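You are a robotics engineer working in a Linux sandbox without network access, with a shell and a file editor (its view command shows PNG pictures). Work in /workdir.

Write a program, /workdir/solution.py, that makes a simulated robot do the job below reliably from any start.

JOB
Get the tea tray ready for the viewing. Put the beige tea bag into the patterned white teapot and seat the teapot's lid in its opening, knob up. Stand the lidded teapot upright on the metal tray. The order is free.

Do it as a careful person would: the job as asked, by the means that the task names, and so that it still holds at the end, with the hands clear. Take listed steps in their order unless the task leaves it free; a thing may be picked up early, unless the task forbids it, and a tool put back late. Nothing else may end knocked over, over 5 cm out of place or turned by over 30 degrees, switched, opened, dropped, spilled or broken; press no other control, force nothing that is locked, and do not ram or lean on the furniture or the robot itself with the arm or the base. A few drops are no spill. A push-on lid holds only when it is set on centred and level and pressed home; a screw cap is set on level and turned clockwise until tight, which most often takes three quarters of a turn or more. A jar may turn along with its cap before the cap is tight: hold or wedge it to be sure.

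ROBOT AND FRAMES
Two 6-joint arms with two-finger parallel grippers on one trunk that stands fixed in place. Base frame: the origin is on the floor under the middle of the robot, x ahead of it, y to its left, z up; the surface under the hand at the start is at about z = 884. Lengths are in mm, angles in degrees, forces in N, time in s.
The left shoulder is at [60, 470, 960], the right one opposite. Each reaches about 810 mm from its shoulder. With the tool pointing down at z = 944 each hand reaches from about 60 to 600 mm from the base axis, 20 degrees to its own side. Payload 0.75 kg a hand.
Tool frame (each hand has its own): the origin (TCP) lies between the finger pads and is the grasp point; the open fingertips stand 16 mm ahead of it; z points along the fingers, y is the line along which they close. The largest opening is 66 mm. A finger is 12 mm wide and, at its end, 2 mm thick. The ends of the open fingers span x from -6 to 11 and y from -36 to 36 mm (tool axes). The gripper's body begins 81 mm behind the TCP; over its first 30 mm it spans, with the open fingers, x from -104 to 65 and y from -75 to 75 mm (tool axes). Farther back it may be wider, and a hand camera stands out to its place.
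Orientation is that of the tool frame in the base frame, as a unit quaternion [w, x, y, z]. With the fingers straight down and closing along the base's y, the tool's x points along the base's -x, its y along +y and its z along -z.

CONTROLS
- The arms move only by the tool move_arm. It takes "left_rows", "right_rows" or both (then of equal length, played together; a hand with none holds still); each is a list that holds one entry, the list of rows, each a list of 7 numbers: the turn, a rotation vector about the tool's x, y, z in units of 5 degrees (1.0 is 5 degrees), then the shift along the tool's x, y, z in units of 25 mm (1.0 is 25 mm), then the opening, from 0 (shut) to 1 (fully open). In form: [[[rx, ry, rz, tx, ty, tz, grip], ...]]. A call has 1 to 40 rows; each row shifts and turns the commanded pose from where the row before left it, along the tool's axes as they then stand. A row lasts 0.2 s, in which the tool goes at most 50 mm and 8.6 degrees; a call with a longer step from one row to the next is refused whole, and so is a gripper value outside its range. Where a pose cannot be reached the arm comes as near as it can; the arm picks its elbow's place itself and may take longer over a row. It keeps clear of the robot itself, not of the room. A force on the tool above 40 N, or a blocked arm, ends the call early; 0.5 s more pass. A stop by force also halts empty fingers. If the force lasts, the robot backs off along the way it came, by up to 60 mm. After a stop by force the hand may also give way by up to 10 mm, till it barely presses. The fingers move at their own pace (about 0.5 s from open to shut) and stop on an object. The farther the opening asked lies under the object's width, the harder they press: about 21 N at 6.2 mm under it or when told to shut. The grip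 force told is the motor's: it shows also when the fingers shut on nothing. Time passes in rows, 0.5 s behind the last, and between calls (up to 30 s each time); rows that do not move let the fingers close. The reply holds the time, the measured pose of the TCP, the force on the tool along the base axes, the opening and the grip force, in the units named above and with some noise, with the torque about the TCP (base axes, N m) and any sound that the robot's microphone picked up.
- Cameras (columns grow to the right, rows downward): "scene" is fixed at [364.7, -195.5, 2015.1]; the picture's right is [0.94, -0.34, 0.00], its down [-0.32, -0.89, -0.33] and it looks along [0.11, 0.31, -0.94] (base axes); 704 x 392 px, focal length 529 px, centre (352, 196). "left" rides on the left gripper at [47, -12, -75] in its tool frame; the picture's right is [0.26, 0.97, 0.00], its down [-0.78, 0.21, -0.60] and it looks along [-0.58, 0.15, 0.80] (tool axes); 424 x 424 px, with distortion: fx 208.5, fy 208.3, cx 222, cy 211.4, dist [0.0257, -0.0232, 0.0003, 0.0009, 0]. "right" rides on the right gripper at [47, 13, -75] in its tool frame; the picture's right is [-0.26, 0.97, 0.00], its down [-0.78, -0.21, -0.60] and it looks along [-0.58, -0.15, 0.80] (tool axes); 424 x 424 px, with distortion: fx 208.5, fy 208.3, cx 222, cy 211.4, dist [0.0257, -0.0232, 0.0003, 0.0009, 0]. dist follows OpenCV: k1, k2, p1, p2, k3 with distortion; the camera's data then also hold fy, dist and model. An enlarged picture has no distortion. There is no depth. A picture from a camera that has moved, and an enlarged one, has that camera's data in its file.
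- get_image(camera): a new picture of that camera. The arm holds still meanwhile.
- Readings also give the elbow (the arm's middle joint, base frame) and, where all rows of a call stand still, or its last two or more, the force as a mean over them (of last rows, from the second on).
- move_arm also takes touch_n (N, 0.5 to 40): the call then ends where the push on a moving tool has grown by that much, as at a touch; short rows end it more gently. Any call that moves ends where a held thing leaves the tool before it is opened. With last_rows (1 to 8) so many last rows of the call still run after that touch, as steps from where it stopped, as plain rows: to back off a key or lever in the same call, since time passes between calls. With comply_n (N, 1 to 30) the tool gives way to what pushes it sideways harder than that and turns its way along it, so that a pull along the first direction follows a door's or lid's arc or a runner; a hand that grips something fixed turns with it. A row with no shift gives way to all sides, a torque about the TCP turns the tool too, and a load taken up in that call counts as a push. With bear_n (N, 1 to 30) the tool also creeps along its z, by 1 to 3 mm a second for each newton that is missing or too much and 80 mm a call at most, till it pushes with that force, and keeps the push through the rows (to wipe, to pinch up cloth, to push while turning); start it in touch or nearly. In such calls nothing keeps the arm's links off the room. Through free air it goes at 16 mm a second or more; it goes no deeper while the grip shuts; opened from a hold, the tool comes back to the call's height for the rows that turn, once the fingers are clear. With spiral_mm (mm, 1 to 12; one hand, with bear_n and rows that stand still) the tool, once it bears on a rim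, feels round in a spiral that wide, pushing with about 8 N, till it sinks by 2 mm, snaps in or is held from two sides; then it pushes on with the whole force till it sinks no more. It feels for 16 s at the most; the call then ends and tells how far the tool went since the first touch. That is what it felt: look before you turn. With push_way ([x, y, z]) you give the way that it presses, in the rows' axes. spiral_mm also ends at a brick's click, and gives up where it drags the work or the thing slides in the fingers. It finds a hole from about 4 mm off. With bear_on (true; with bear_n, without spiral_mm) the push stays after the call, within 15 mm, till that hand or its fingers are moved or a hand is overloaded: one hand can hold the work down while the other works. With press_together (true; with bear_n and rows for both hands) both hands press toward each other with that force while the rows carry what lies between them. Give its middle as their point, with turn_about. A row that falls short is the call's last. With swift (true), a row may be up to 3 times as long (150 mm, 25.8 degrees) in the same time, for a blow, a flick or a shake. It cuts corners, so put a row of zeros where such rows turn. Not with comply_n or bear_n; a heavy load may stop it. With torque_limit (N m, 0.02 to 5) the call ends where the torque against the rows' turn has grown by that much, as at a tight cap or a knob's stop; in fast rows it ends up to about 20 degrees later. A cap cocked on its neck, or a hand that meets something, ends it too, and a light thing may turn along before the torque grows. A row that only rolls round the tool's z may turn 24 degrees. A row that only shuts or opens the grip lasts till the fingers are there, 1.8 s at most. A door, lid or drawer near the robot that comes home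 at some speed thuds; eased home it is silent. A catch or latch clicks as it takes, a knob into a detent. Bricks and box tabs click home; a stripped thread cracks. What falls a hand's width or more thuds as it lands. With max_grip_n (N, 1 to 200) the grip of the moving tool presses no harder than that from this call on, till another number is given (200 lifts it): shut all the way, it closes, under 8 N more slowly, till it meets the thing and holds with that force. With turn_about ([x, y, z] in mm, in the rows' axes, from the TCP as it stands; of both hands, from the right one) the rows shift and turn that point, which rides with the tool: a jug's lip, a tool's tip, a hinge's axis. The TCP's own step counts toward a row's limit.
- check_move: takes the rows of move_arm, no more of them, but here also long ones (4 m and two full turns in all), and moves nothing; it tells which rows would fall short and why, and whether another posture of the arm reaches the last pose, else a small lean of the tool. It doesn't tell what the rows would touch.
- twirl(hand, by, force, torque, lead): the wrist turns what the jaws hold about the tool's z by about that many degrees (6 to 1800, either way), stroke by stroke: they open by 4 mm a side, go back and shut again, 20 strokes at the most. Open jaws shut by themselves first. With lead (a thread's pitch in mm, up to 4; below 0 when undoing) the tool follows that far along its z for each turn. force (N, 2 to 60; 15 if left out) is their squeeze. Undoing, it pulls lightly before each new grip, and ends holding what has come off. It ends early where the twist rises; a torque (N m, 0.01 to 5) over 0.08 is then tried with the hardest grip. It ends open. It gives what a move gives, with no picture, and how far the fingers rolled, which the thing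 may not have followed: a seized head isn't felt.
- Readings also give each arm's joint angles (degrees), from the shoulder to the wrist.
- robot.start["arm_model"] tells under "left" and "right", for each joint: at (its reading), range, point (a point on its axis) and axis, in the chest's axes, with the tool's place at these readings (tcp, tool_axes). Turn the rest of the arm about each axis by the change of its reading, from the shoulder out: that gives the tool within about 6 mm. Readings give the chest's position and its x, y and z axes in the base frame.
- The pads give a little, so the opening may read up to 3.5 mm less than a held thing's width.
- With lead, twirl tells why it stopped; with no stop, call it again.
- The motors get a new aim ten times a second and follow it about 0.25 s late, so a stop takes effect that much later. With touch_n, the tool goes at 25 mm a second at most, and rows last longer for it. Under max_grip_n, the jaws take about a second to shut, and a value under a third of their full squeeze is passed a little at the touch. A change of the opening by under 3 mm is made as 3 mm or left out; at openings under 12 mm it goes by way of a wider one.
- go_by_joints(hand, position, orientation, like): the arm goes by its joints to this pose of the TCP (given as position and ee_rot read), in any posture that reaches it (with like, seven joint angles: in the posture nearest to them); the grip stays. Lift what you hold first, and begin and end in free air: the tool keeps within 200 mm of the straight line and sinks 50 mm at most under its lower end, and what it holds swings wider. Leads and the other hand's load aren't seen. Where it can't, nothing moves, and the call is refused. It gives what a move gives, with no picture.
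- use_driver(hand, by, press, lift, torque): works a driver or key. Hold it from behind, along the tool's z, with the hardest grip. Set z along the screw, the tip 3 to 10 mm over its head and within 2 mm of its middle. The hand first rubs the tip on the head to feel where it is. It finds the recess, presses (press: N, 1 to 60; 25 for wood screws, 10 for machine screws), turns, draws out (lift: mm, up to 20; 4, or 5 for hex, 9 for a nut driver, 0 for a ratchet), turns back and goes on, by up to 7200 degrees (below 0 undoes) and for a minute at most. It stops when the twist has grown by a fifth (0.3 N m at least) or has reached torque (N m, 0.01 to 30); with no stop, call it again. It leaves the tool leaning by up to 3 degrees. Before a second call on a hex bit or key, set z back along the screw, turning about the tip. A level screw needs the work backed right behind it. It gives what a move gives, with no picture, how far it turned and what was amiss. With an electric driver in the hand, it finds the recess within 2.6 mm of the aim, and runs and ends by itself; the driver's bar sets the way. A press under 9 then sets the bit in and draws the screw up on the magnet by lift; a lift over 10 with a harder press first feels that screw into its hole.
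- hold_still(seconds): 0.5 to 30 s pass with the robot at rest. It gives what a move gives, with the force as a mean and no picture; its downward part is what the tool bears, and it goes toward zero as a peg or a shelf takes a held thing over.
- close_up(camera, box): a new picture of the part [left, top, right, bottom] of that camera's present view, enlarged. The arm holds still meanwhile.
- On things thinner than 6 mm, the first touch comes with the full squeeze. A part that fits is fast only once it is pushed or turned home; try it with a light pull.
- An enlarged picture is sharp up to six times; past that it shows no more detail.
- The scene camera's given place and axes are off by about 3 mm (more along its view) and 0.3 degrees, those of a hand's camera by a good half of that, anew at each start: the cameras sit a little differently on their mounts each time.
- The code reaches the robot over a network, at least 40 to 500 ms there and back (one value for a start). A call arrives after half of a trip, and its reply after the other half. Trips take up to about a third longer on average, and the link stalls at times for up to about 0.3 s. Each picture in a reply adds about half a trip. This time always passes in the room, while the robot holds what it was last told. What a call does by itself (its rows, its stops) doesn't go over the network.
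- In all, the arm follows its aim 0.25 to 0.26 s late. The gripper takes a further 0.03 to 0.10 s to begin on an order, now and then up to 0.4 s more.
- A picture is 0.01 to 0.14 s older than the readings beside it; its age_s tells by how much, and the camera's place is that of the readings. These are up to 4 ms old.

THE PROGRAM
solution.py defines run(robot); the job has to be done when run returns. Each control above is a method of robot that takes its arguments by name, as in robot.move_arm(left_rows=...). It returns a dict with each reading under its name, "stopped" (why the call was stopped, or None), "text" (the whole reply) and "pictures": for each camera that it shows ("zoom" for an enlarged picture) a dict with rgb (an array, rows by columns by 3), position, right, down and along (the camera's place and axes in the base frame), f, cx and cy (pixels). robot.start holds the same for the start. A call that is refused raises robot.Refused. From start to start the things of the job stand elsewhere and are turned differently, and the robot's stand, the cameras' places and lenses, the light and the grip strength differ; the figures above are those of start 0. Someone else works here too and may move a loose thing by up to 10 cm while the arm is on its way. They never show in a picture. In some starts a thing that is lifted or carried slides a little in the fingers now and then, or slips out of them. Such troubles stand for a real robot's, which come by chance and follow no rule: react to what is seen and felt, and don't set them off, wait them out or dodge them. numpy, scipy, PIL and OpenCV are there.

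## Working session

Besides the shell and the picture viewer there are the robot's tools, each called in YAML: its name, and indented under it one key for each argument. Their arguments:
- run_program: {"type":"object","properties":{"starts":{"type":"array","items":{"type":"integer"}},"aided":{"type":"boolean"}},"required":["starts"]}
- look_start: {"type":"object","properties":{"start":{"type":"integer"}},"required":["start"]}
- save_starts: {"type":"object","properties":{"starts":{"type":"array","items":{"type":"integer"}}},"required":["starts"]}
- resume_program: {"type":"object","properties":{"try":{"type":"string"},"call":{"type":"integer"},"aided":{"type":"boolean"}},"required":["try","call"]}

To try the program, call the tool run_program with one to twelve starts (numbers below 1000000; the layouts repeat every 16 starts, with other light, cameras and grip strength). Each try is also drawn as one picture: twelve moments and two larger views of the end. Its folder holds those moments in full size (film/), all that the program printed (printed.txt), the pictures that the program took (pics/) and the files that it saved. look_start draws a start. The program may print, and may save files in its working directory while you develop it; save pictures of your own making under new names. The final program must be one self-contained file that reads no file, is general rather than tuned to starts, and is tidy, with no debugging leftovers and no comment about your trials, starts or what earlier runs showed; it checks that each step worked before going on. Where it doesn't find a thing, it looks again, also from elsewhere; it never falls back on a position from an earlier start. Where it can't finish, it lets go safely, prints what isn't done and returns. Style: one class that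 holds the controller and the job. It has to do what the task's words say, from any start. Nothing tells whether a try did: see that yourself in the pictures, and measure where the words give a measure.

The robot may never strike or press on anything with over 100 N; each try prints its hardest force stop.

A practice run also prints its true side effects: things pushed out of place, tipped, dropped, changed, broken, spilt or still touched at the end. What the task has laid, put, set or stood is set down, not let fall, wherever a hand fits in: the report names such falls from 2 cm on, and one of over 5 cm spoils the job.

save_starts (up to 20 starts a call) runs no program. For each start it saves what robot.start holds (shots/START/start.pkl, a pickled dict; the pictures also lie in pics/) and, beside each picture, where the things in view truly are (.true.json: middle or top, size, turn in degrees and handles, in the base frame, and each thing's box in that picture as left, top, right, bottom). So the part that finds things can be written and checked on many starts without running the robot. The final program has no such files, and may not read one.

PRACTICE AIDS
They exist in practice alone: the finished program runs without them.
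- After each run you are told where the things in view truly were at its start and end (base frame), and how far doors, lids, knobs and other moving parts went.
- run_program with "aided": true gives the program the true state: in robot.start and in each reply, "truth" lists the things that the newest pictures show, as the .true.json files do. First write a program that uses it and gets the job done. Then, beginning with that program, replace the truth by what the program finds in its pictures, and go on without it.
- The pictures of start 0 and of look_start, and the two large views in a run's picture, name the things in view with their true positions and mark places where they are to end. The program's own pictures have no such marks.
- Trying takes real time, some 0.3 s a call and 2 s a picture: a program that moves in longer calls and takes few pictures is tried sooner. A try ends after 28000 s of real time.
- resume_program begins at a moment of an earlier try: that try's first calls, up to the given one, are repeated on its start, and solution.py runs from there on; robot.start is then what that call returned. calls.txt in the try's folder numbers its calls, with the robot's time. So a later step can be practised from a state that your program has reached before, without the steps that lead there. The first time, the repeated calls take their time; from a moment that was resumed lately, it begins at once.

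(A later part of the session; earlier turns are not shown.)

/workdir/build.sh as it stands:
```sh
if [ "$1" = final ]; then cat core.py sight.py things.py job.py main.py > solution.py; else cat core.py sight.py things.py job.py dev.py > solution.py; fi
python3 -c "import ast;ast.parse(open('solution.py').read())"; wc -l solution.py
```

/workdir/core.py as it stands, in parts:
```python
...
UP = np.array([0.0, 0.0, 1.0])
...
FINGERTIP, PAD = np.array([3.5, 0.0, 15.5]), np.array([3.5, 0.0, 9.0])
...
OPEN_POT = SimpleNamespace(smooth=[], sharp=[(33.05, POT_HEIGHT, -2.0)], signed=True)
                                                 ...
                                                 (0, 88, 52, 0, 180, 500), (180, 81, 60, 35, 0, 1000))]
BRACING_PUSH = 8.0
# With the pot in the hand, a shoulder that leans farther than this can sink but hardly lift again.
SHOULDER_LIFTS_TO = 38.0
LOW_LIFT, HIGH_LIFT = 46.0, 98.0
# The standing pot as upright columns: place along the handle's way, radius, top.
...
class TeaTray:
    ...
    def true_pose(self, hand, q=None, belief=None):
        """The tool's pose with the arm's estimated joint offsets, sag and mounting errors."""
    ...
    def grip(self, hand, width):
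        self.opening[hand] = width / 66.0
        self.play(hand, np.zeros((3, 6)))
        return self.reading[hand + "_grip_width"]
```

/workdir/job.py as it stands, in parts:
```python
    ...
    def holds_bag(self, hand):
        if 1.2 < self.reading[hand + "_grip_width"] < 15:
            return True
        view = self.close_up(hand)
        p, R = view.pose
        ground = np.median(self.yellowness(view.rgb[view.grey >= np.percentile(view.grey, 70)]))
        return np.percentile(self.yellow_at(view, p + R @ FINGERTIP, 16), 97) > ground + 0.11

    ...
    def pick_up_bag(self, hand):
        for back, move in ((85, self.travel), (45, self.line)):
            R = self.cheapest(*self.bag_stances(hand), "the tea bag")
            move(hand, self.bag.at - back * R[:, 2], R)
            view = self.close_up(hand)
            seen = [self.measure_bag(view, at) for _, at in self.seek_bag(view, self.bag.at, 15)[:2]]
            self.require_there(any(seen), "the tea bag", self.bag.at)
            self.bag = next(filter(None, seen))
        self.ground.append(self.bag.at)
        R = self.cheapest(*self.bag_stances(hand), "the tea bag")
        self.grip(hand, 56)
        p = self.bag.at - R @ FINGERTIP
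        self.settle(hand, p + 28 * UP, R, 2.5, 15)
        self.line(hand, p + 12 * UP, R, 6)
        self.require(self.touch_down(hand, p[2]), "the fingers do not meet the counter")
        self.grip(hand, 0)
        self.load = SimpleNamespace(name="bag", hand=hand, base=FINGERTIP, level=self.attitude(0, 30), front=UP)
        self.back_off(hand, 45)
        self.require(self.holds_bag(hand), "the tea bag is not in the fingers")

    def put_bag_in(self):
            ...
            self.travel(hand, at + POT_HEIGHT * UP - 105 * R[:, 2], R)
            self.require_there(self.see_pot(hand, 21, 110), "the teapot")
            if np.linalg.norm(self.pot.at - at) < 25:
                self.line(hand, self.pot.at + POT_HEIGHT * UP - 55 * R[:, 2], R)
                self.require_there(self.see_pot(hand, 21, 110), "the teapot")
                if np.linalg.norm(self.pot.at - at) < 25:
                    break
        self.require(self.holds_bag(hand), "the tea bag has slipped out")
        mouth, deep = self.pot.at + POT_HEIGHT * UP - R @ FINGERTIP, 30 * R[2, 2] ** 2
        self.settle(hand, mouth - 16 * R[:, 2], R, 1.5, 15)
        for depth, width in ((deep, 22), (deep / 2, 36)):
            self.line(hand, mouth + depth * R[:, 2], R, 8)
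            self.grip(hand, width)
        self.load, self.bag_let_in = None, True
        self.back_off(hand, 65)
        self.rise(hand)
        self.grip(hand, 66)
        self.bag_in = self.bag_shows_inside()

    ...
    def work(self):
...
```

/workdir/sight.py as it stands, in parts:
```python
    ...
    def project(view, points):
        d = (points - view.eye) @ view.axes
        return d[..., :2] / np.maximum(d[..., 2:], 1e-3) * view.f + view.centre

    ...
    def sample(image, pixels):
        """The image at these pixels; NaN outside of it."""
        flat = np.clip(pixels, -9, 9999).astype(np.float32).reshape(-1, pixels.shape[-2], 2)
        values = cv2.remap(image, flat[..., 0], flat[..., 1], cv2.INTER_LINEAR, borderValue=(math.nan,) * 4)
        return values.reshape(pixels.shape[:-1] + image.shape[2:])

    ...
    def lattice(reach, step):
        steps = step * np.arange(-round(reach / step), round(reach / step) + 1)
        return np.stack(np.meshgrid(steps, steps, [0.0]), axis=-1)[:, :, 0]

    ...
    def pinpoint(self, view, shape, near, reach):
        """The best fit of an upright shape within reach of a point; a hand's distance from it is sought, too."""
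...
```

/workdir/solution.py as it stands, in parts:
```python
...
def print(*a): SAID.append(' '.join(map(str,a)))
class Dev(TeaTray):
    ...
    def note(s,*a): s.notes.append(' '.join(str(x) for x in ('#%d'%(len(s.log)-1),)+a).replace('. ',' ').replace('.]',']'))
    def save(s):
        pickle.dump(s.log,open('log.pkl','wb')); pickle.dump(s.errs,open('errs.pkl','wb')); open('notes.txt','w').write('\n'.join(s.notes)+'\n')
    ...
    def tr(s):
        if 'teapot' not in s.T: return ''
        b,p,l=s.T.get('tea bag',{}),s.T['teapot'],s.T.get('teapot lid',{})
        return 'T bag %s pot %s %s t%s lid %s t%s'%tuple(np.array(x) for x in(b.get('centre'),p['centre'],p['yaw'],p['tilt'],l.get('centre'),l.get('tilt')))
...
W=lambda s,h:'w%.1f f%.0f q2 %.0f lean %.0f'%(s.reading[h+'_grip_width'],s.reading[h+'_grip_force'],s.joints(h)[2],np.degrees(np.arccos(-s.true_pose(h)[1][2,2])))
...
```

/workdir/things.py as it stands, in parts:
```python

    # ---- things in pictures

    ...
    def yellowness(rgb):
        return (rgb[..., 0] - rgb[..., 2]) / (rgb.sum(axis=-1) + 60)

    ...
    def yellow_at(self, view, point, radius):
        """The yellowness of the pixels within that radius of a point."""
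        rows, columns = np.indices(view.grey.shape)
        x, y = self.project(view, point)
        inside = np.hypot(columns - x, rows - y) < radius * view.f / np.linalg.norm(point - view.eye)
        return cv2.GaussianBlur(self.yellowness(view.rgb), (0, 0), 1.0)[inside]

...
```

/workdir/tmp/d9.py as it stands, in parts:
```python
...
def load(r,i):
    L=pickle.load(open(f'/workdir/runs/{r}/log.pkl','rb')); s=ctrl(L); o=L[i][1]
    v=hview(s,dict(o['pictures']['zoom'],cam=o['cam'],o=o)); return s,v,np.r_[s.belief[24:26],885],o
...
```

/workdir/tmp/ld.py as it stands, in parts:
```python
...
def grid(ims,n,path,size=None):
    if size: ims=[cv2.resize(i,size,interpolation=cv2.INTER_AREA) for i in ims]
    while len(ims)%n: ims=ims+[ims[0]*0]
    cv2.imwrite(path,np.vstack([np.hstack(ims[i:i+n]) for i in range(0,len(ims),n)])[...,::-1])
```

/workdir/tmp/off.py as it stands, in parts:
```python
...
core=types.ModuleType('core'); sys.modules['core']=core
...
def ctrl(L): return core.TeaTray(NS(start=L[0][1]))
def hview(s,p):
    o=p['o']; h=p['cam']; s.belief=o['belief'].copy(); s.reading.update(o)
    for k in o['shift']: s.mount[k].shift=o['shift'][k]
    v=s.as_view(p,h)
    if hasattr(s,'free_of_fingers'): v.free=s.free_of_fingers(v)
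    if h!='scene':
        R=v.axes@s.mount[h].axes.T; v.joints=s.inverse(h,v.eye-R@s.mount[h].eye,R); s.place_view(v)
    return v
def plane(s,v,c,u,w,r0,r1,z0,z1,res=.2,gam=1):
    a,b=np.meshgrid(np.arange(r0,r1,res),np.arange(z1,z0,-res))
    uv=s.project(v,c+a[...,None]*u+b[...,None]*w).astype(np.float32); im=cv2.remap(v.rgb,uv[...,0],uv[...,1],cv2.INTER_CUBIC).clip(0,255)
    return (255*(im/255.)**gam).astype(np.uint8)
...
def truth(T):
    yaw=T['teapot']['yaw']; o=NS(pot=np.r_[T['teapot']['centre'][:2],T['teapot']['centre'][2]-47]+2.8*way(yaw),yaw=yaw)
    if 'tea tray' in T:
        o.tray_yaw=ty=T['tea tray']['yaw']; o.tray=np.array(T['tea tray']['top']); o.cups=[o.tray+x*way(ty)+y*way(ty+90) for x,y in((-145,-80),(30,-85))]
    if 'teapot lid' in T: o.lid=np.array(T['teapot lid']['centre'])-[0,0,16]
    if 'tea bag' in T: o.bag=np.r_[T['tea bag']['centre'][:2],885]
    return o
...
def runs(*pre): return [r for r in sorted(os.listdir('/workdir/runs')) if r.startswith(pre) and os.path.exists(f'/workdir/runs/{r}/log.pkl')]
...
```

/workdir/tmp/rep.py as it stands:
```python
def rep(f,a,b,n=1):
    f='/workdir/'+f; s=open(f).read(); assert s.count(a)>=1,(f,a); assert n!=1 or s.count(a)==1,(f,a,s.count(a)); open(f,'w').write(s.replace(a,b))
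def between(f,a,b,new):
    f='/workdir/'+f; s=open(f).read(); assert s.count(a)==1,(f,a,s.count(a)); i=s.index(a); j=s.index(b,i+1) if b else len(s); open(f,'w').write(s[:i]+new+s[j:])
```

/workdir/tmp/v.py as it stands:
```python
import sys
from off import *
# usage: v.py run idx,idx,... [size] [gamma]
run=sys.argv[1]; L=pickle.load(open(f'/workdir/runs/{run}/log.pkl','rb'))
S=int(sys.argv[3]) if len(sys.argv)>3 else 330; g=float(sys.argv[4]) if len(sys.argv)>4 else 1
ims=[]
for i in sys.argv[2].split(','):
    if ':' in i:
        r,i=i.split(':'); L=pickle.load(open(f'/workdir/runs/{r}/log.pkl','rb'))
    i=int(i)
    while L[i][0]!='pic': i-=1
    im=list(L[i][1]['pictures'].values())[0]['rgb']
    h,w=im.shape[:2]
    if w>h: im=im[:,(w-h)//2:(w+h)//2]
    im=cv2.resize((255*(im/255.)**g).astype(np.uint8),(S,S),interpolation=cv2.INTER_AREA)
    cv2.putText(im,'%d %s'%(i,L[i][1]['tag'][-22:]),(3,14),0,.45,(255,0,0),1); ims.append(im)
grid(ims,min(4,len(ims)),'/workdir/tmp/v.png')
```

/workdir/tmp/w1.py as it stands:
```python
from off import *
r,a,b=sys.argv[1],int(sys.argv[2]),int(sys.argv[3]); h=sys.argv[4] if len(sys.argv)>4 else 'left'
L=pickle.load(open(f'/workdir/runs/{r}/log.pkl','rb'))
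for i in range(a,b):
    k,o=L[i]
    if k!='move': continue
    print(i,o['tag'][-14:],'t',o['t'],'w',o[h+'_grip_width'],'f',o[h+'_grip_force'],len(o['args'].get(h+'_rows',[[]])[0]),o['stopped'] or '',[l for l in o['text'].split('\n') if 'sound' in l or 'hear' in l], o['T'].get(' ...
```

```bash
cd /workdir && cp job.py old/job_ctx6.py && cp things.py old/things_ctx6.py && cd tmp && python3 - <<'E'
from rep import *
rep('job.py','''        self.grip(hand, 0)
        self.load = SimpleNamespace(name="bag"''','''        self.grip(hand, BAG_GRIP)
        self.load = SimpleNamespace(name="bag"''')
rep('job.py','''        if 1.2 < self.reading[hand + "_grip_width"] < 15:
            return True
''','')
rep('job.py','30 * R[2, 2] ** 2','18 * R[2, 2] ** 2')
rep('job.py','((deep, 22), (deep / 2, 36))','((deep, 34), (deep / 3, 44))')
rep('core.py','''BRACING_PUSH = 8.0
''','''BRACING_PUSH = 8.0
# The tea bag is soft: squeezed to about half its width, its paper gives.
BAG_GRIP = 27.0
''')
E
cd .. && cat > exp.py <<'E'

class Pinch(Dev):
    def call(s,control,**a):
        o=super().call(control,**a)
        h=[l for l in o['text'].split('\n') if l.startswith('heard')]
        if h: s.note(h,s.stack[-1:])
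        return o
    def holds_bag(s,h):
        r=super().holds_bag(h); s.note('holds',r,W(s,h),s.tr()[:24],'tip',s.true_pose(h)[0]+s.true_pose(h)[1]@FINGERTIP); return True
    def put_lid_on(s): raise KeyboardInterrupt
    def bag_shows_inside(s):
        super().bag_shows_inside(); raise KeyboardInterrupt
def run(robot):
    s=Pinch(robot)
    try: s.work()
    except KeyboardInterrupt: pass
    except Exception: s.note(traceback.format_exc()); builtins.print('CRASH',traceback.format_exc()[-250:])
    finally: s.save()
E
sh build.sh && cat exp.py >> solution.py
```

```text
1498 solution.py
```

run_program:
  starts: [128,129,130,131,132,133,134,135]
  aided: true

```text
start 128: the program ran to its end; ended at 118 s after 84 calls; force stops 0; side effects: none; picture: runs/033_start128/film.png
truly, at the start (base frame, mm): tea bag middle [450.0, -20.0, 890.0]; teapot middle [440.0, 143.0, 932.0], turned 51.0 degrees; teapot lid middle [464.0, 381.0, 901.0], turned -86.0 degrees; tea tray top [707.0, 120.0, 889.0], turned 90.0 degrees
truly, at the end (base frame, mm): tea bag middle [453.0, 129.0, 898.0]; teapot middle [440.0, 143.0, 932.0], turned 51.0 degrees; teapot lid middle [464.0, 381.0, 901.0], turned -86.0 degrees; tea tray top [707.0, 120.0, 889.0], turned 90.0 degrees; tea tray middle [707.0, 120.0, 893.0], turned 90.0 degrees; dishwasher program dial middle [331.0, -45.0, 772.0], turned to 0.0 degrees (shut 0.0, open 240.0); teacup middle [792.0, 162.0, 920.0], turned 90.0 degrees; teacup middle [787.0, -13.0, 920.0], turned 90.0 degrees
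truly, parts that move: dishwasher program dial turns from 0 (shut) to 240 (open) degrees: 0 at the start, 0 to 0 on the way, 0 at the end; top island drawer slides from 0 (shut) to 424 (open) mm: 0 at the start, 0 to 0 on the way, 0 at the end; dishwasher door turns from 0 (shut) to 88 (open) degrees: -0 at the start, -0 to -0 on the way, -0 at the end

start 129: the program ran to its end; ended at 192 s after 134 calls; force stops 0; side effects: none; picture: runs/033_start129/film.png
truly, at the start (base frame, mm): tea bag middle [400.0, -220.0, 890.0]; teapot middle [381.0, 41.0, 932.0], turned -79.0 degrees; teapot lid middle [439.0, 389.0, 901.0], turned 100.0 degrees; tea tray top [652.0, 83.0, 889.0], turned 79.0 degrees
truly, at the end (base frame, mm): tea bag middle [387.0, 48.0, 897.0]; teapot middle [381.0, 41.0, 932.0], turned -79.0 degrees; teapot lid middle [439.0, 389.0, 901.0], turned 100.0 degrees; tea tray top [652.0, 83.0, 889.0], turned 79.0 degrees; tea tray middle [652.0, 83.0, 893.0], turned 79.0 degrees; teacup middle [705.0, -63.0, 920.0], turned 79.0 degrees; teacup middle [744.0, 107.0, 920.0], turned 78.0 degrees; top island drawer middle [486.0, 250.0, 743.0], slid to 0.0 (shut 0.0, open 424.0)
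truly, parts that move: top island drawer slides from 0 (shut) to 424 (open) mm: 0 at the start, 0 to 0 on the way, 0 at the end; dishwasher door turns from 0 (shut) to 88 (open) degrees: -0 at the start, -0 to -0 on the way, -0 at the end

start 130: the program ran to its end; ended at 135 s after 90 calls; force stops 0; side effects: none; picture: runs/033_start130/film.png
truly, at the start (base frame, mm): tea bag middle [450.0, -170.0, 890.0]; teapot middle [434.0, 64.0, 932.0], turned 72.0 degrees; teapot lid middle [419.0, 431.0, 901.0], turned -39.0 degrees; tea tray top [689.0, 216.0, 889.0], turned -92.0 degrees; teacup middle [603.0, 177.0, 920.0], turned -92.0 degrees; teacup middle [613.0, 352.0, 920.0], turned -92.0 degrees
truly, at the end (base frame, mm): tea bag middle [442.0, 78.0, 897.0]; teapot middle [434.0, 64.0, 932.0], turned 72.0 degrees; teapot lid middle [419.0, 431.0, 901.0], turned -39.0 degrees; tea tray top [689.0, 216.0, 889.0], turned -92.0 degrees; teacup middle [603.0, 177.0, 920.0], turned -92.0 degrees; tea tray middle [689.0, 216.0, 893.0], turned -92.0 degrees; teacup middle [613.0, 352.0, 920.0], turned -92.0 degrees; top island drawer middle [536.0, 300.0, 743.0], slid to 0.0 (shut 0.0, open 424.0)
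truly, parts that move: top island drawer slides from 0 (shut) to 424 (open) mm: 0 at the start, 0 to 0 on the way, 0 at the end; dishwasher door turns from 0 (shut) to 88 (open) degrees: -0 at the start, -0 to -0 on the way, -0 at the end

start 131: the program ran to its end; ended at 146 s after 97 calls; force stops 0; side effects: none; picture: runs/033_start131/film.png
truly, at the start (base frame, mm): tea bag middle [400.0, -120.0, 890.0]; teapot middle [397.0, 12.0, 932.0], turned -175.0 degrees; teapot lid middle [311.0, 235.0, 901.0], turned 136.0 degrees; tea tray top [666.0, 75.0, 889.0], turned -94.0 degrees; teacup middle [596.0, 213.0, 920.0], turned -94.0 degrees; teacup middle [578.0, 40.0, 920.0], turned -95.0 degrees
truly, at the end (base frame, mm): tea bag middle [394.0, 100.0, 897.0]; teapot middle [392.0, 87.0, 932.0], turned -173.0 degrees; teapot lid middle [311.0, 235.0, 901.0], turned 136.0 degrees; tea tray top [666.0, 75.0, 889.0], turned -94.0 degrees; teacup middle [578.0, 40.0, 920.0], turned -95.0 degrees; teacup middle [596.0, 213.0, 920.0], turned -94.0 degrees; tea tray middle [666.0, 75.0, 893.0], turned -94.0 degrees; top island drawer middle [486.0, 350.0, 743.0], slid to 0.0 (shut 0.0, open 424.0)
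truly, parts that move: top island drawer slides from 0 (shut) to 424 (open) mm: 0 at the start, 0 to 0 on the way, 0 at the end; dishwasher door turns from 0 (shut) to 88 (open) degrees: -0 at the start, -0 to -0 on the way, -0 at the end

start 132: the program ran to its end; ended at 202 s after 145 calls; force stops 0; side effects: none; picture: runs/033_start132/film.png
truly, at the start (base frame, mm): tea bag middle [400.0, 30.0, 890.0]; teapot middle [385.0, 194.0, 932.0], turned -169.0 degrees; teapot lid middle [364.0, 352.0, 901.0], turned 140.0 degrees; tea tray top [652.0, 216.0, 889.0], turned -90.0 degrees; teacup middle [572.0, 349.0, 920.0], turned -90.0 degrees; teacup middle [567.0, 174.0, 920.0], turned -90.0 degrees
truly, at the end (base frame, mm): tea bag middle [379.0, 195.0, 897.0]; teapot middle [385.0, 194.0, 932.0], turned -169.0 degrees; teapot lid middle [364.0, 352.0, 901.0], turned 140.0 degrees; tea tray top [652.0, 216.0, 889.0], turned -90.0 degrees; teacup middle [567.0, 174.0, 920.0], turned -90.0 degrees; teacup middle [572.0, 349.0, 920.0], turned -90.0 degrees; tea tray middle [652.0, 216.0, 893.0], turned -90.0 degrees; top island drawer middle [486.0, 500.0, 743.0], slid to 0.0 (shut 0.0, open 424.0)
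truly, parts that move: top island drawer slides from 0 (shut) to 424 (open) mm: 0 at the start, 0 to 0 on the way, 0 at the end; dishwasher door turns from 0 (shut) to 88 (open) degrees: -0 at the start, -0 to -0 on the way, -0 at the end

start 133: the program ran to its end; ended at 133 s after 86 calls; force stops 0; side effects: none; picture: runs/033_start133/film.png
truly, at the start (base frame, mm): tea bag middle [400.0, -120.0, 890.0]; teapot middle [368.0, 64.0, 932.0], turned 50.0 degrees; teapot lid middle [453.0, 276.0, 901.0], turned 111.0 degrees; tea tray top [659.0, 178.0, 889.0], turned 98.0 degrees; tea tray middle [659.0, 178.0, 893.0], turned 98.0 degrees
truly, at the end (base frame, mm): tea bag middle [376.0, 77.0, 897.0]; teapot middle [368.0, 64.0, 932.0], turned 50.0 degrees; teapot lid middle [453.0, 276.0, 901.0], turned 111.0 degrees; tea tray top [659.0, 178.0, 889.0], turned 98.0 degrees; tea tray middle [659.0, 178.0, 893.0], turned 98.0 degrees; teacup middle [756.0, 57.0, 920.0], turned 98.0 degrees; teacup middle [737.0, 231.0, 920.0], turned 98.0 degrees
truly, parts that move: top island drawer slides from 0 (shut) to 424 (open) mm: 0 at the start, 0 to 0 on the way, 0 at the end; dishwasher door turns from 0 (shut) to 88 (open) degrees: -0 at the start, -0 to -0 on the way, -0 at the end

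start 134: the program ran to its end; ended at 177 s after 142 calls; force stops 0; side effects: none; picture: runs/033_start134/film.png
truly, at the start (base frame, mm): tea bag middle [400.0, -120.0, 890.0]; teapot middle [334.0, 170.0, 932.0], turned -106.0 degrees; teapot lid middle [383.0, 465.0, 901.0], turned 120.0 degrees; tea tray top [673.0, 122.0, 889.0], turned 98.0 degrees
truly, at the end (base frame, mm): tea bag middle [319.0, 169.0, 897.0]; teapot middle [334.0, 170.0, 932.0], turned -106.0 degrees; teapot lid middle [383.0, 465.0, 901.0], turned 120.0 degrees; tea tray top [673.0, 122.0, 889.0], turned 98.0 degrees; tea tray middle [673.0, 122.0, 893.0], turned 98.0 degrees; top island drawer middle [486.0, 350.0, 743.0], slid to 0.0 (shut 0.0, open 424.0); teacup middle [750.0, 176.0, 920.0], turned 98.0 degrees
truly, parts that move: top island drawer slides from 0 (shut) to 424 (open) mm: 0 at the start, 0 to 0 on the way, 0 at the end; dishwasher door turns from 0 (shut) to 88 (open) degrees: -0 at the start, -0 to -0 on the way, -0 at the end

start 135: the program ran to its end; ended at 181 s after 128 calls; force stops 0; side effects: none; picture: runs/033_start135/film.png
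truly, at the start (base frame, mm): tea bag middle [400.0, -220.0, 890.0]; teapot middle [318.0, -43.0, 932.0], turned 77.0 degrees; teapot lid middle [356.0, 352.0, 901.0], turned -24.0 degrees; tea tray top [664.0, -76.0, 889.0], turned -71.0 degrees; teacup middle [544.0, 23.0, 920.0], turned -71.0 degrees; teacup middle [598.0, -144.0, 920.0], turned -72.0 degrees
truly, at the end (base frame, mm): tea bag middle [322.0, -36.0, 897.0]; teapot middle [318.0, -43.0, 932.0], turned 77.0 degrees; teapot lid middle [356.0, 352.0, 901.0], turned -24.0 degrees; tea tray top [664.0, -76.0, 889.0], turned -71.0 degrees; teacup middle [544.0, 23.0, 920.0], turned -71.0 degrees; teacup middle [598.0, -144.0, 920.0], turned -72.0 degrees; tea tray middle [664.0, -76.0, 893.0], turned -71.0 degrees; top island drawer middle [486.0, 250.0, 743.0], slid to 0.0 (shut 0.0, open 424.0)
truly, parts that move: top island drawer slides from 0 (shut) to 424 (open) mm: 0 at the start, 0 to 0 on the way, 0 at the end; dishwasher door turns from 0 (shut) to 88 (open) degrees: -0 at the start, -0 to -0 on the way, -0 at the end
```

```bash
cd /workdir && for d in runs/033*; do echo $d; grep -h "heard\|holds\|!!\|inside\|lay_down" $d/notes.txt | cut -c1-130; done
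```

```text
runs/033_start128
#56 holds_bag False
#56 holds False w27.0 f0 q2 57 lean 21 T bag [439  -7 942] p tip [448.5  -0.8 928.4]
#63 holds_bag False
#63 holds False w27.0 f0 q2 73 lean 12 T bag [ 434  149 1028 tip [ 437.8  155.9 1016.1]
#84 bag_shows_inside False T bag [453 129 898] pot [440 143 932] 51.0 t0 lid [464 381 901] t0
runs/033_start129
#57 holds_bag False
#57 holds False w25.5 f0 q2 94 lean 1 T bag [ 399 -228  929 tip [ 401.9 -227.3  921.7]
#75 lay_down_load done
#104 holds True w25.5 f0 q2 84 lean 2 T bag [ 391 -147  932 tip [ 393.2 -145.4  925.7]
#111 holds_bag False
#111 holds False w25.5 f1 q2 67 lean 28 T bag [ 366   13 1023 tip [ 369.9   16.9 1016.9]
#134 bag_shows_inside False T bag [387  48 897] pot [381  41 932] -79.0 t0 lid [439 389 901] t0
runs/033_start130
#59 holds True w26.9 f0 q2 72 lean 1 T bag [ 450 -168  939 tip [ 441.8 -169.3  927.5]
#66 holds True w26.9 f1 q2 61 lean 36 T bag [ 417   42 1018 tip [ 411.6   47.1 1011.5]
#90 bag_shows_inside False T bag [442  78 897] pot [434  64 932] 72.0 t0 lid [419 431 901] t0
runs/033_start131
#25 !! the teapot was moved
#78 holds True w24.7 f0 q2 71 lean 0 T bag [ 403 -119  943 tip [ 404.3 -113.8  929.4]
#85 holds True w27.6 f0 q2 64 lean 37 T bag [ 374   59 1018 tip [ 377.7   69.7 1009 ]
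#97 bag_shows_inside True T bag [394 100 897] pot [392  87 932] -173.0 t0 lid [311 235 901] t0
runs/033_start132
#60 holds True w27.3 f0 q2 60 lean 8 T bag [397  34 937] p tip [402.4  39.3 923.1]
#69 !! the teapot is not where it was seen
#71 holds_bag False
#71 holds False w27.3 f0 q2 57 lean 15 T bag [ 455  169 1113 tip [ 458.7  171.9 1098.7]
#88 lay_down_load done
#127 holds True w28.2 f0 q2 64 lean 13 T bag [361  -7 943] p tip [367.4  -4  929.4]
#134 holds True w25.4 f0 q2 81 lean 0 T bag [ 382  193 1023 tip [ 383.4  197.2 1013.8]
#145 bag_shows_inside True T bag [379 195 897] pot [385 194 932] -169.0 t0 lid [364 352 901] t0
runs/033_start133
#57 holds True w25.0 f0 q2 73 lean 1 T bag [ 400 -119  943 tip [ 400.7 -122.2  932.8]
#59 ['heard: rip'] []
#64 holds_bag False
#64 holds False w27.2 f0 q2 64 lean 30 T bag [ 356   43 1019 tip [ 359.6   43.4 1010.6]
#86 bag_shows_inside False T bag [376  77 897] pot [368  64 932] 50.0 t0 lid [453 276 901] t0
runs/033_start134
#64 holds True w26.6 f1 q2 71 lean 1 T bag [ 398 -119  958 tip [ 394.4 -117.8  946 ]
#81 lay_down_load done
#116 holds_bag False
#116 holds False w26.6 f0 q2 72 lean 24 T bag [315 -10 936] p tip [307.4  -8.4 929.3]
#123 holds True w26.6 f0 q2 82 lean 0 T bag [ 337  162 1026 tip [ 328   169.8 1018.9]
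#142 bag_shows_inside False T bag [319 169 897] pot [334 170 932] -106.0 t0 lid [383 465 901] t0
runs/033_start135
#57 holds True w26.4 f0 q2 92 lean 0 T bag [ 399 -223  952 tip [ 400.5 -213.5  943.4]
#71 lay_down_load done
#103 holds True w27.0 f0 q2 61 lean 3 T bag [ 454 -114  937 tip [ 456.4 -105.7  928.8]
#110 holds True w27.0 f0 q2 69 lean 9 T bag [ 313  -50 1024 tip [ 316   -38.6 1018.1]
#128 bag_shows_inside True T bag [322 -36 897] pot [318 -43 932] 77.0 t0 lid [356 352 901] t0
```

```bash
cd /workdir/tmp && python3 w1.py 033_start133 52 66 right | cut -c1-120; python3 v.py 033_start128 56,63,033_start129:57,111,033_start132:71,67,033_start133:57,64,033_start134:116,123,033_start130:59,66 330
```

```text
52 pick_up_bag t 82.7 w 56.0 f 0.0 1  [] [453.0, 276.0, 901.0]
53 pick_up_bag t 83.6 w 56.0 f 0.4 1  [] [453.0, 276.0, 901.0]
54 pick_up_bag t 84.6 w 55.8 f 0.0 1  [] [453.0, 276.0, 901.0]
55 pick_up_bag t 86.3 w 25.6 f 3.0 3  [] [453.0, 276.0, 901.0]
56 pick_up_bag t 88.3 w 25.0 f 0.2 4  [] [453.0, 276.0, 901.0]
58  t 91.2 w 25.2 f 0.0 6  [] [453.0, 276.0, 901.0]
59  t 95.0 w 26.8 f 0.7 12  ['heard: rip'] [453.0, 276.0, 901.0]
60  t 95.9 w 27.2 f 0.2 1  [] [453.0, 276.0, 901.0]
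62  t 98.2 w 27.2 f 0.2 4  [] [453.0, 276.0, 901.0]
65  t 100.6 w 27.2 f 0.2 2  [] [453.0, 276.0, 901.0]
```

View /workdir/tmp/v.png

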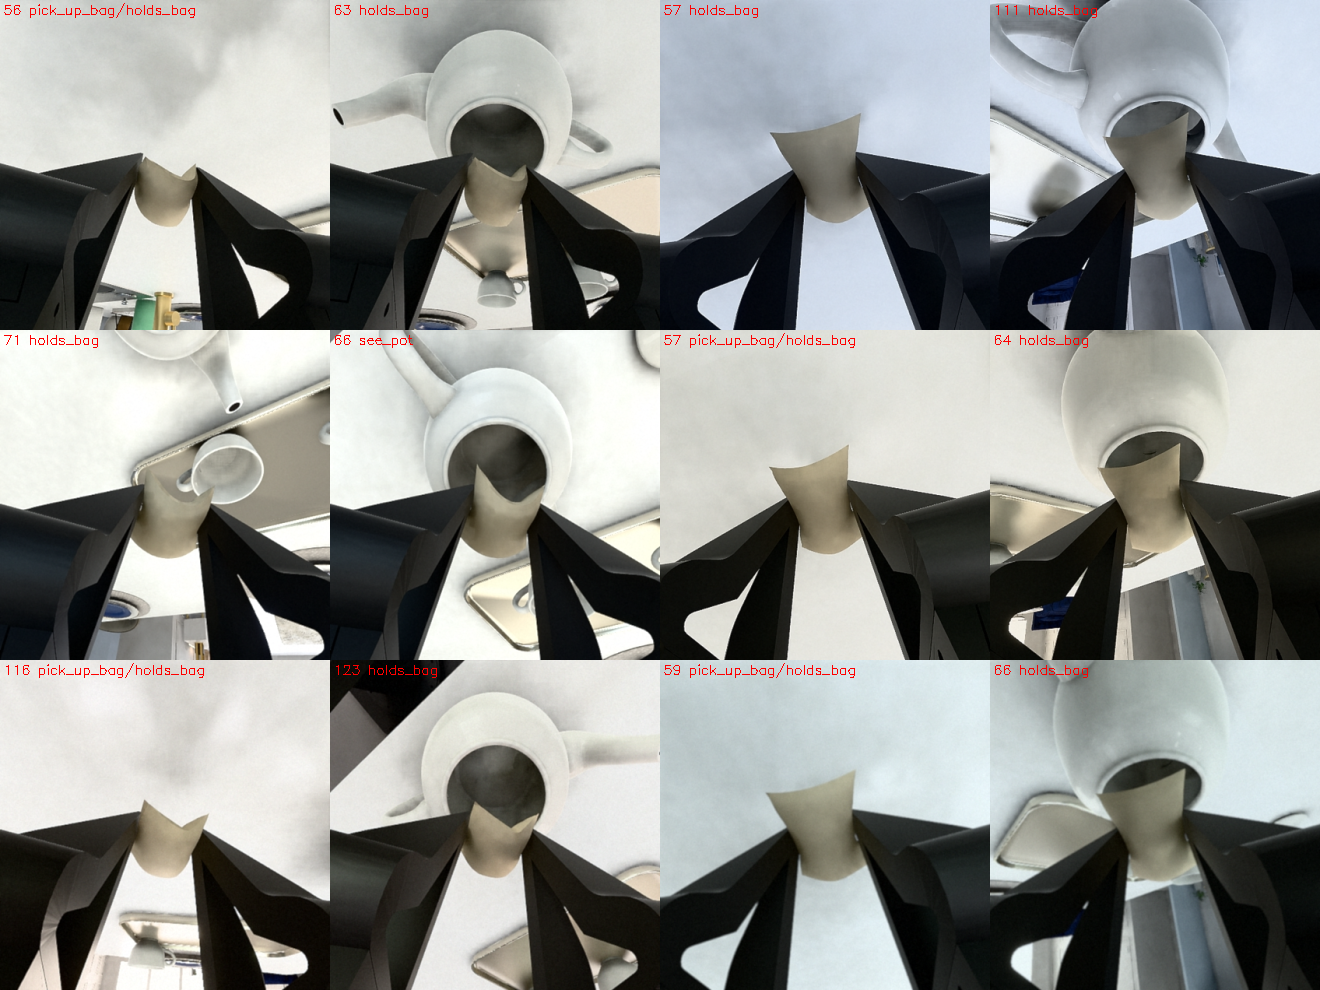

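```bash
cd /workdir/tmp && for r in 128 129 130 133 134; do grep -h "see_pot" ../runs/033_start$r/notes.txt | tail -3 | cut -c1-50 | tr '\n' '|'; echo; done; python3 - <<'E'
from off import *
ims=[]
for r in (128,129,130,133,134,135):
    L=pickle.load(open(f'/workdir/runs/033_start{r}/log.pkl','rb')); s=ctrl(L)
    row=[]
    for i,(k,o) in enumerate(L):
        if k=='pic' and o['tag'].startswith('bag_shows'):
            v=hview(s,dict(list(o['pictures'].values())[0],o=o,cam=o['cam'])); tr=truth(o['T'])
            c=s.project(v,tr.pot+93*UP).astype(int); im=v.rgb.astype(np.uint8)
            im=cv2.getRectSubPix(im,(220,220),(float(c[0]),float(c[1])))
            a=np.percentile(s.yellow_at(v,tr.pot+93*UP,25),[15,98])
            cv2.putText(im,'%d #%d %.2f'%(r,i,a[1]-a[0]),(3,14),0,.45,(255,0,0),1); row.append(im)
    ims+=row+[np.zeros((220,220,3),np.uint8)]*(3-len(row))
grid(ims,6,'/workdir/tmp/v.png')
E
```

```text
#76 see_pot l True 0.99/1.00 t0 d[-0.3 -0.5  0.3]|#80 see_pot l True 0.80/0.79 t0 d[-0.1  0.2  0.5]|#84 see_pot l True 0.99/1.00 t1 d[ 0.1 -0.6 -0.6]|
#126 see_pot l True 0.99/0.98 t0 d[-0.1 -0.1 -0.5]|#130 see_pot l True 0.77/0.75 t0 d[-0.1  0.1  0.4]|#134 see_pot l True 0.99/0.99 t0 d[-0.1 -0  -0.2]|
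#82 see_pot l True 0.99/1.00 t1 d[ 0.8  0.8 -1.7]|#86 see_pot l True 0.82/0.82 t1 d[-0.3  0.1  0.2]|#90 see_pot l True 0.99/1.00 t0 d[ 0.2 -0  -0.1]|
#78 see_pot l True 0.99/1.00 t1 d[-0.2  0.5 -2.3]|#82 see_pot l True 0.79/0.79 t1 d[ 0.1 -0.3  0 ]|#86 see_pot l True 0.99/1.00 t0 d[-0.1 -0.3  0.2]|
#134 see_pot l True 0.99/1.00 t0 d[ 0.3 -0.4 -0.3]|#138 see_pot l False 0.77/0.77 t7 d[0 0 0]|#142 see_pot l True 0.99/1.00 t2 d[ 0.5 -0.5 -0.2]|
```

View /workdir/tmp/v.png

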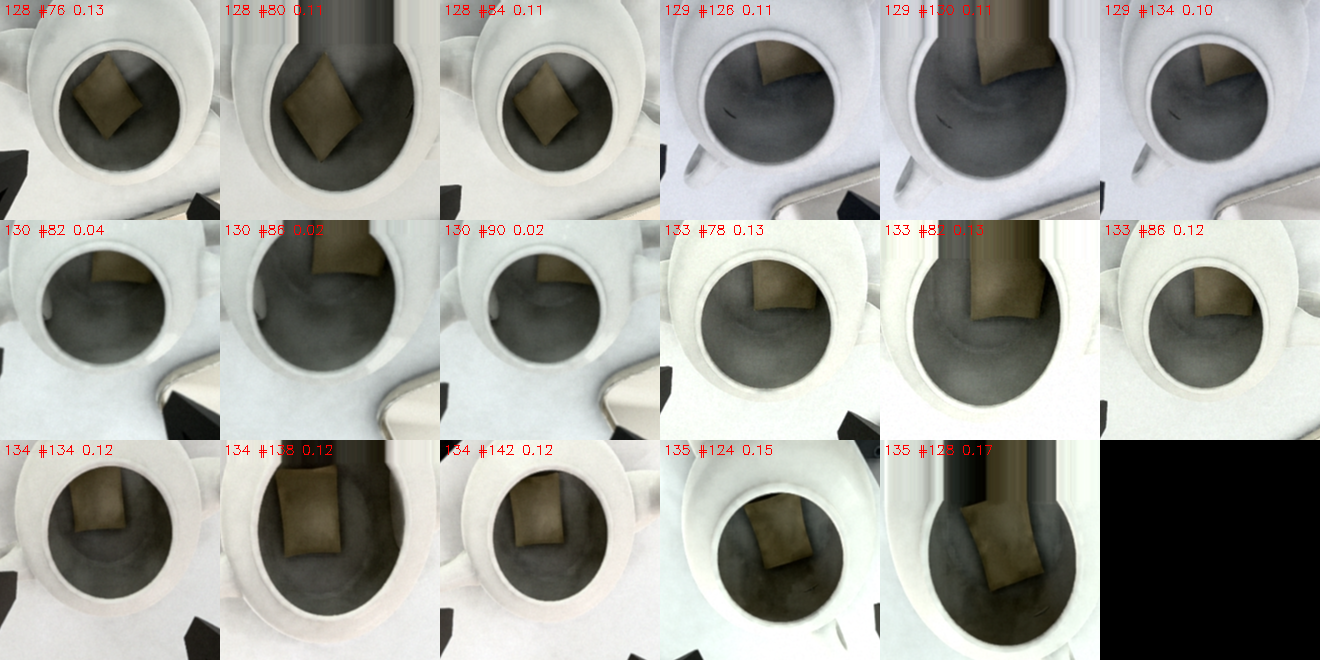

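```bash
cd /workdir/tmp && cat > r2.py <<'E'
from off import *
def disc(s,v,at,r,plane=np.eye(3)):
    P=s.lattice(r,1.0); m=np.linalg.norm(P,axis=-1)<r
    return s.sample(cv2.GaussianBlur(s.yellowness(v.rgb),(0,0),1.5),s.project(v,at+P@plane.T))[m]
def one(r):
    L=pickle.load(open(f'/workdir/runs/{r}/log.pkl','rb')); s=ctrl(L); out=[]
    for i,(k,o) in enumerate(L):
        if k!='pic' or o['cam']=='scene' or 'teapot' not in o['T']: continue
        t=o['tag']
        if t.startswith('bag_shows') or t=='calibrate/see_pot':
            if 'teapot lid' in o['T'] and o['T']['teapot lid']['centre'][2]>950: continue
            v=hview(s,dict(list(o['pictures'].values())[0],o=o,cam=o['cam'])); tr=truth(o['T'])
            f=s.pinpoint(v,OPEN_POT,tr.pot,8) if t[0]=='c' else None
            if f is not None and f.share<.7: continue
            at=f.at if f else tr.pot
            y=disc(s,v,at+93*UP,29); a=np.nanpercentile(y,[25,97])
            out.append(('in' if t[0]=='b' else 'empty',r,i,a[1]-a[0]))
        if r.startswith('033') and (t.endswith('holds_bag') or t.endswith('pick_up_bag') or t=='calibrate/see_pot'):
            v=hview(s,dict(list(o['pictures'].values())[0],o=o,cam=o['cam'])); p,R=v.pose
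            g=np.median(s.yellowness(v.rgb[v.grey>=np.percentile(v.grey,70)]))
            out.append(('held' if t.endswith('holds_bag') else 'free',r,i,np.median(disc(s,v,p+R@[-3,0,9],6,R))-g))
    return out
if __name__=='__main__':
    from multiprocessing import Pool
    R=sum(Pool(2).map(one,runs('027','030','033')),[])
    for k in ('in','empty','held','free'):
        A=sorted([x for x in R if x[0]==k],key=lambda x:x[3]); print(k,len(A),np.nanpercentile([x[3] for x in A],[0,5,25,50,75,95,100]).round(3))
        print('  ',[(x[1][:3]+x[1][9:],x[2],round(float(x[3]),3)) for x in (A[:8] if k in('in','held') else A[-5:])])
E
time python3 r2.py
```

```text
in 48 [0.037 0.042 0.11  0.153 0.252 0.278 0.287]
   [('030114', 80, 0.037), ('030113', 76, 0.038), ('030115', 72, 0.041), ('033130', 90, 0.043), ('030114', 72, 0.044), ('030113', 84, 0.074), ('033130', 82, 0.084), ('033129', 134, 0.097)]
empty 207 [0.005 0.012 0.019 0.031 0.041 0.066 0.087]
   [('033134', 25, 0.074), ('033135', 25, 0.076), ('033134', 29, 0.082), ('033135', 29, 0.084), ('033134', 21, 0.087)]
held 21 [0.06  0.061 0.07  0.072 0.076 0.08  0.084]
   [('033128', 56, 0.06), ('033132', 71, 0.061), ('033128', 63, 0.063), ('033129', 111, 0.064), ('033129', 104, 0.069), ('033132', 134, 0.07), ('033132', 127, 0.07), ('033129', 57, 0.07)]
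free 76 [-0.018 -0.01  -0.     0.001  0.008  0.067  0.07 ]
   [('033129', 40, 0.067), ('033135', 86, 0.069), ('033135', 40, 0.069), ('033133', 39, 0.07), ('033130', 40, 0.07)]
real	0m44.963s
user	1m22.830s
sys	0m5.155s
```

```bash
cd /workdir/tmp && python3 v.py 033_start134 21,033_start135:29,030_start114:80,76,030_start113:76,80,030_start115:72,76 330 0.6
```

```text
(no output)
```

View /workdir/tmp/v.png

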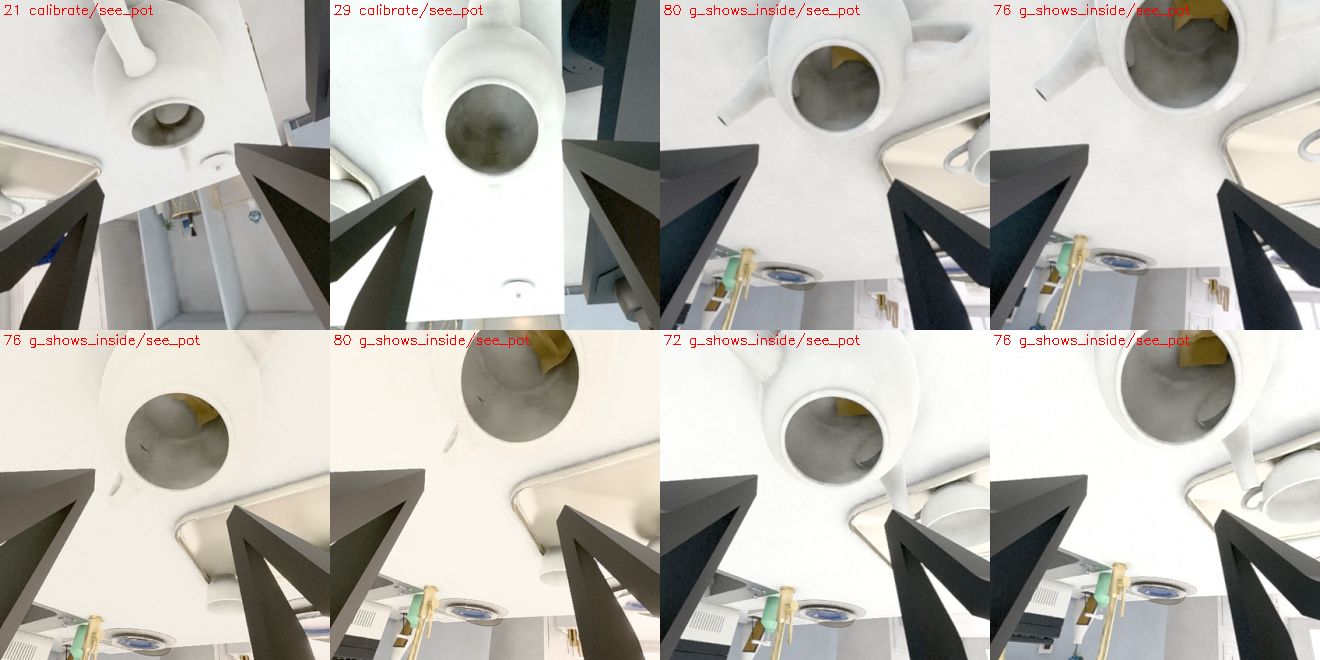

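```bash
cd /workdir/tmp && cat > r3.py <<'E'
from off import *
def disc(s,v,at,r):
    P=s.lattice(r,1.0); m=np.linalg.norm(P,axis=-1)<r
    return s.sample(cv2.GaussianBlur(v.rgb,(0,0),1.5),s.project(v,at+P))[m]
def one(r):
    L=pickle.load(open(f'/workdir/runs/{r}/log.pkl','rb')); s=ctrl(L); out=[]
    for i,(k,o) in enumerate(L):
        if k!='pic' or 'teapot' not in o['T']: continue
        t=o['tag']; p=dict(list(o['pictures'].values())[0],o=o,cam=o['cam'])
        if 'teapot lid' in o['T'] and o['T']['teapot lid']['centre'][2]>950: continue
        tr=truth(o['T'])
        if t.startswith('bag_shows') or t=='calibrate/see_pot' or (o['cam']=='scene' and t=='survey/find' and p['f']>700):
            v=hview(s,p); px=s.project(v,tr.pot)
            if o['cam']=='scene' and np.abs(px-[352,196]).max()>60: continue
            f=s.pinpoint(v,OPEN_POT,tr.pot,8)
            if f.share<.7: continue
            inn=t[0]=='b' or any(x[0]=='in' and x[1]=='hand' for x in out)
            out.append(('in' if inn else 'empty','scene' if o['cam']=='scene' else 'hand',r,i,disc(s,v,f.at+93*UP,30),p['f']))
    return out
if __name__=='__main__':
    from multiprocessing import Pool
    pickle.dump(sum(Pool(2).map(one,runs('026','027','030','033')),[]),open('r3.pkl','wb'))
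E
time python3 r3.py; cat > r4.py <<'E'
from off import *
R=pickle.load(open('r3.pkl','rb'))
def A(c): y=core.TeaTray.yellowness(c); a=np.nanpercentile(y,[25,97]); return a[1]-a[0]
def B(c,q=98,g=20):
    c=c[np.isfinite(c[:,0])]; b=np.percentile(c[:,0]-c[:,2],[30,q]); return (b[1]-b[0])/(np.median(c)+g)
def C(c,q=98,g=20):
    c=c[np.isfinite(c[:,0])]; k=np.percentile((c[:,0]+5)/(c[:,2]+5),30); return np.percentile(c[:,0]+5-k*(c[:,2]+5),q)/(np.median(c)+g)
for n,f in dict(A=A,B=B,C=C,B60=lambda c:B(c,98,60),B99=lambda c:B(c,99,60)).items():
  for cam in ('hand','scene'):
    print(n,cam,*[(k,len(v),np.percentile(v,q).round(3)) for k,q in (('in',[0,5,15,30,50]),('empty',[50,95,99,100])) for v in [[f(x[4]) for x in R if x[:2]==(k,cam)]] if v])
E
python3 r4.py
```

```text
A hand ('in', 57, array([0.042, 0.104, 0.116, 0.134, 0.213])) ('empty', 247, array([0.033, 0.07 , 0.084, 0.086]))
A scene ('in', 50, array([0.006, 0.026, 0.123, 0.124, 0.216])) ('empty', 140, array([0.021, 0.053, 0.059, 0.062]))
B hand ('in', 57, array([0.15 , 0.272, 0.298, 0.332, 0.457])) ('empty', 247, array([0.053, 0.116, 0.199, 0.331]))
B scene ('in', 50, array([0.016, 0.027, 0.329, 0.333, 0.425])) ('empty', 140, array([0.027, 0.069, 0.081, 0.082]))
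C hand ('in', 57, array([0.185, 0.274, 0.312, 0.37 , 0.544])) ('empty', 247, array([0.081, 0.166, 0.198, 0.226]))
C scene ('in', 50, array([0.017, 0.074, 0.407, 0.412, 0.492])) ('empty', 140, array([0.051, 0.109, 0.118, 0.124]))
B60 hand ('in', 57, array([0.108, 0.189, 0.197, 0.208, 0.317])) ('empty', 247, array([0.036, 0.076, 0.13 , 0.205]))
B60 scene ('in', 50, array([0.012, 0.019, 0.252, 0.254, 0.304])) ('empty', 140, array([0.021, 0.046, 0.052, 0.056]))
B99 hand ('in', 57, array([0.189, 0.193, 0.202, 0.225, 0.337])) ('empty', 247, array([0.038, 0.083, 0.136, 0.211]))
B99 scene ('in', 50, array([0.013, 0.036, 0.277, 0.282, 0.315])) ('empty', 140, array([0.022, 0.047, 0.055, 0.061]))
real	1m1.039s
user	1m55.665s
sys	0m1.511s
```

```bash
cd /workdir/tmp && cat > r5.py <<'E'
from off import *
import sys
for r in runs(*sys.argv[1:]):
    L=pickle.load(open(f'/workdir/runs/{r}/log.pkl','rb')); s=ctrl(L); last=None
    for i,(k,o) in enumerate(L):
        if k=='pic' and o['tag'].endswith('holds_bag'):
            v=hview(s,dict(list(o['pictures'].values())[0],o=o,cam=o['cam'])); p,R=v.pose
            if o['tag']!='holds_bag':
                g=np.median(s.yellowness(v.rgb[v.grey>=np.percentile(v.grey,70)]))
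                xs=np.arange(-40,50.); P=np.stack(np.meshgrid(xs,np.arange(-6,7.),[5.]),-1)[:,:,0]
                y=(s.yellowness(s.sample(v.rgb,s.project(v,p+P@R.T)))-g).mean(0); m=xs[y>.035]; last=(m.min(),m.max())
            else:
                b=o['T']['tea bag']; c=(np.array(b['corners'])-p)@R; tr=truth(o['T'])
                print(r[9:],i,o['cam'][0],'centre',((np.array(b['centre'])-p)@R).round(),'corner x',np.sort(c[:,0]).round(),'seen',last,np.mean(last))
E
python3 r5.py 033
```

```text
128 63 l centre [-1. -7.  2.] corner x [-24. -15.  13.  20.] seen (np.float64(-23.0), np.float64(7.0)) -8.0Traceback (most recent call last):
  File "/workdir/tmp/r5.py", line 14, in <module>
    print(r[9:],i,o['cam'][0],'centre',((np.array(b['centre'])-p)@R).round(),'corner x',np.sort(c[:,0]).round(),'seen',last,np.mean(last))
                                                                                                                            ~~~~~~~^^^^^^
    return _methods._mean(a, axis=axis, dtype=dtype,
           ~~~~~~~~~~~~~~^^^^^^^^^^^^^^^^^^^^^^^^^^^
                          out=out, **kwargs)
                          ^^^^^^^^^^^^^^^^^^
    ret = ret / rcount
          ~~~~^~~~~~~~
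TypeError: unsupported operand type(s) for /: 'NoneType' and 'int'
```

```bash
cd /workdir && for r in 129 134 135; do grep -v "see_pot\|survey" runs/033_start$r/notes.txt | cut -c1-170 | sed -n 3,12p; grep said runs/033_start$r/notes.txt | cut -c1-300; done
```

```text
#35 find seek_bag [ 401.5 -222.5  885 ] False
#53 touch True sunk 7.8 n 9 over 3.5 fz 17 q2 97
#55    STOP row 1 (right hand): the held thing left the tool; the commanded  q2 [89, 97]
#57 holds_bag False
#57 holds False w25.5 f0 q2 94 lean 1 T bag [ 399 -228  929 tip [ 401.9 -227.3  921.7]
#75 touch True sunk 19.9 n 15 over 3.5 fz 6 q2 115
#75 lay_down_load done
#85 find seek_bag [ 390.8 -141.7  885 ] False
#101 touch True sunk 8.3 n 8 over 3.3 fz 6 q2 88
#104 holds True w25.5 f0 q2 84 lean 2 T bag [ 391 -147  932 tip [ 393.2 -145.4  925.7]
#36 find seek_bag [ 397.5 -117.5  885 ] False
#60 touch True sunk 13.5 n 13 over 1.4 fz 17 q2 78
#62    STOP row 3 (right hand): the held thing left the tool; the commanded  q2 [88, 75]
#64 holds True w26.6 f1 q2 71 lean 1 T bag [ 398 -119  958 tip [ 394.4 -117.8  946 ]
#81 touch True sunk 17.8 n 14 over 4.3 fz 10 q2 93
#81 lay_down_load done
#92 find seek_bag [329.8 -10.9 885 ] False
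#113 touch True sunk 5.8 n 8 over 5.7 fz 4 q2 73
#116 holds_bag False
#116 holds False w26.6 f0 q2 72 lean 24 T bag [315 -10 936] p tip [307.4  -8.4 929.3]
#35 find seek_bag [ 403  -208.5  885 ] False
#53 touch True sunk 8.8 n 9 over 1.5 fz 17 q2 98
#55    STOP row 3 (right hand): the held thing left the tool; the commanded  q2 [89, 96]
#57 holds True w26.4 f0 q2 92 lean 0 T bag [ 399 -223  952 tip [ 400.5 -213.5  943.4]
#71 touch True sunk 14.5 n 11 over 3.8 fz 13 q2 98
#71 lay_down_load done
#81 find seek_bag [ 465.4 -106.6  885 ] False
#100 touch True sunk 10.3 n 10 over 0.7 fz 2 q2 65
#103 holds True w27.0 f0 q2 61 lean 3 T bag [ 454 -114  937 tip [ 456.4 -105.7  928.8]
#103 pick_up_bag right w27.0 f0 q2 61 lean 3
```

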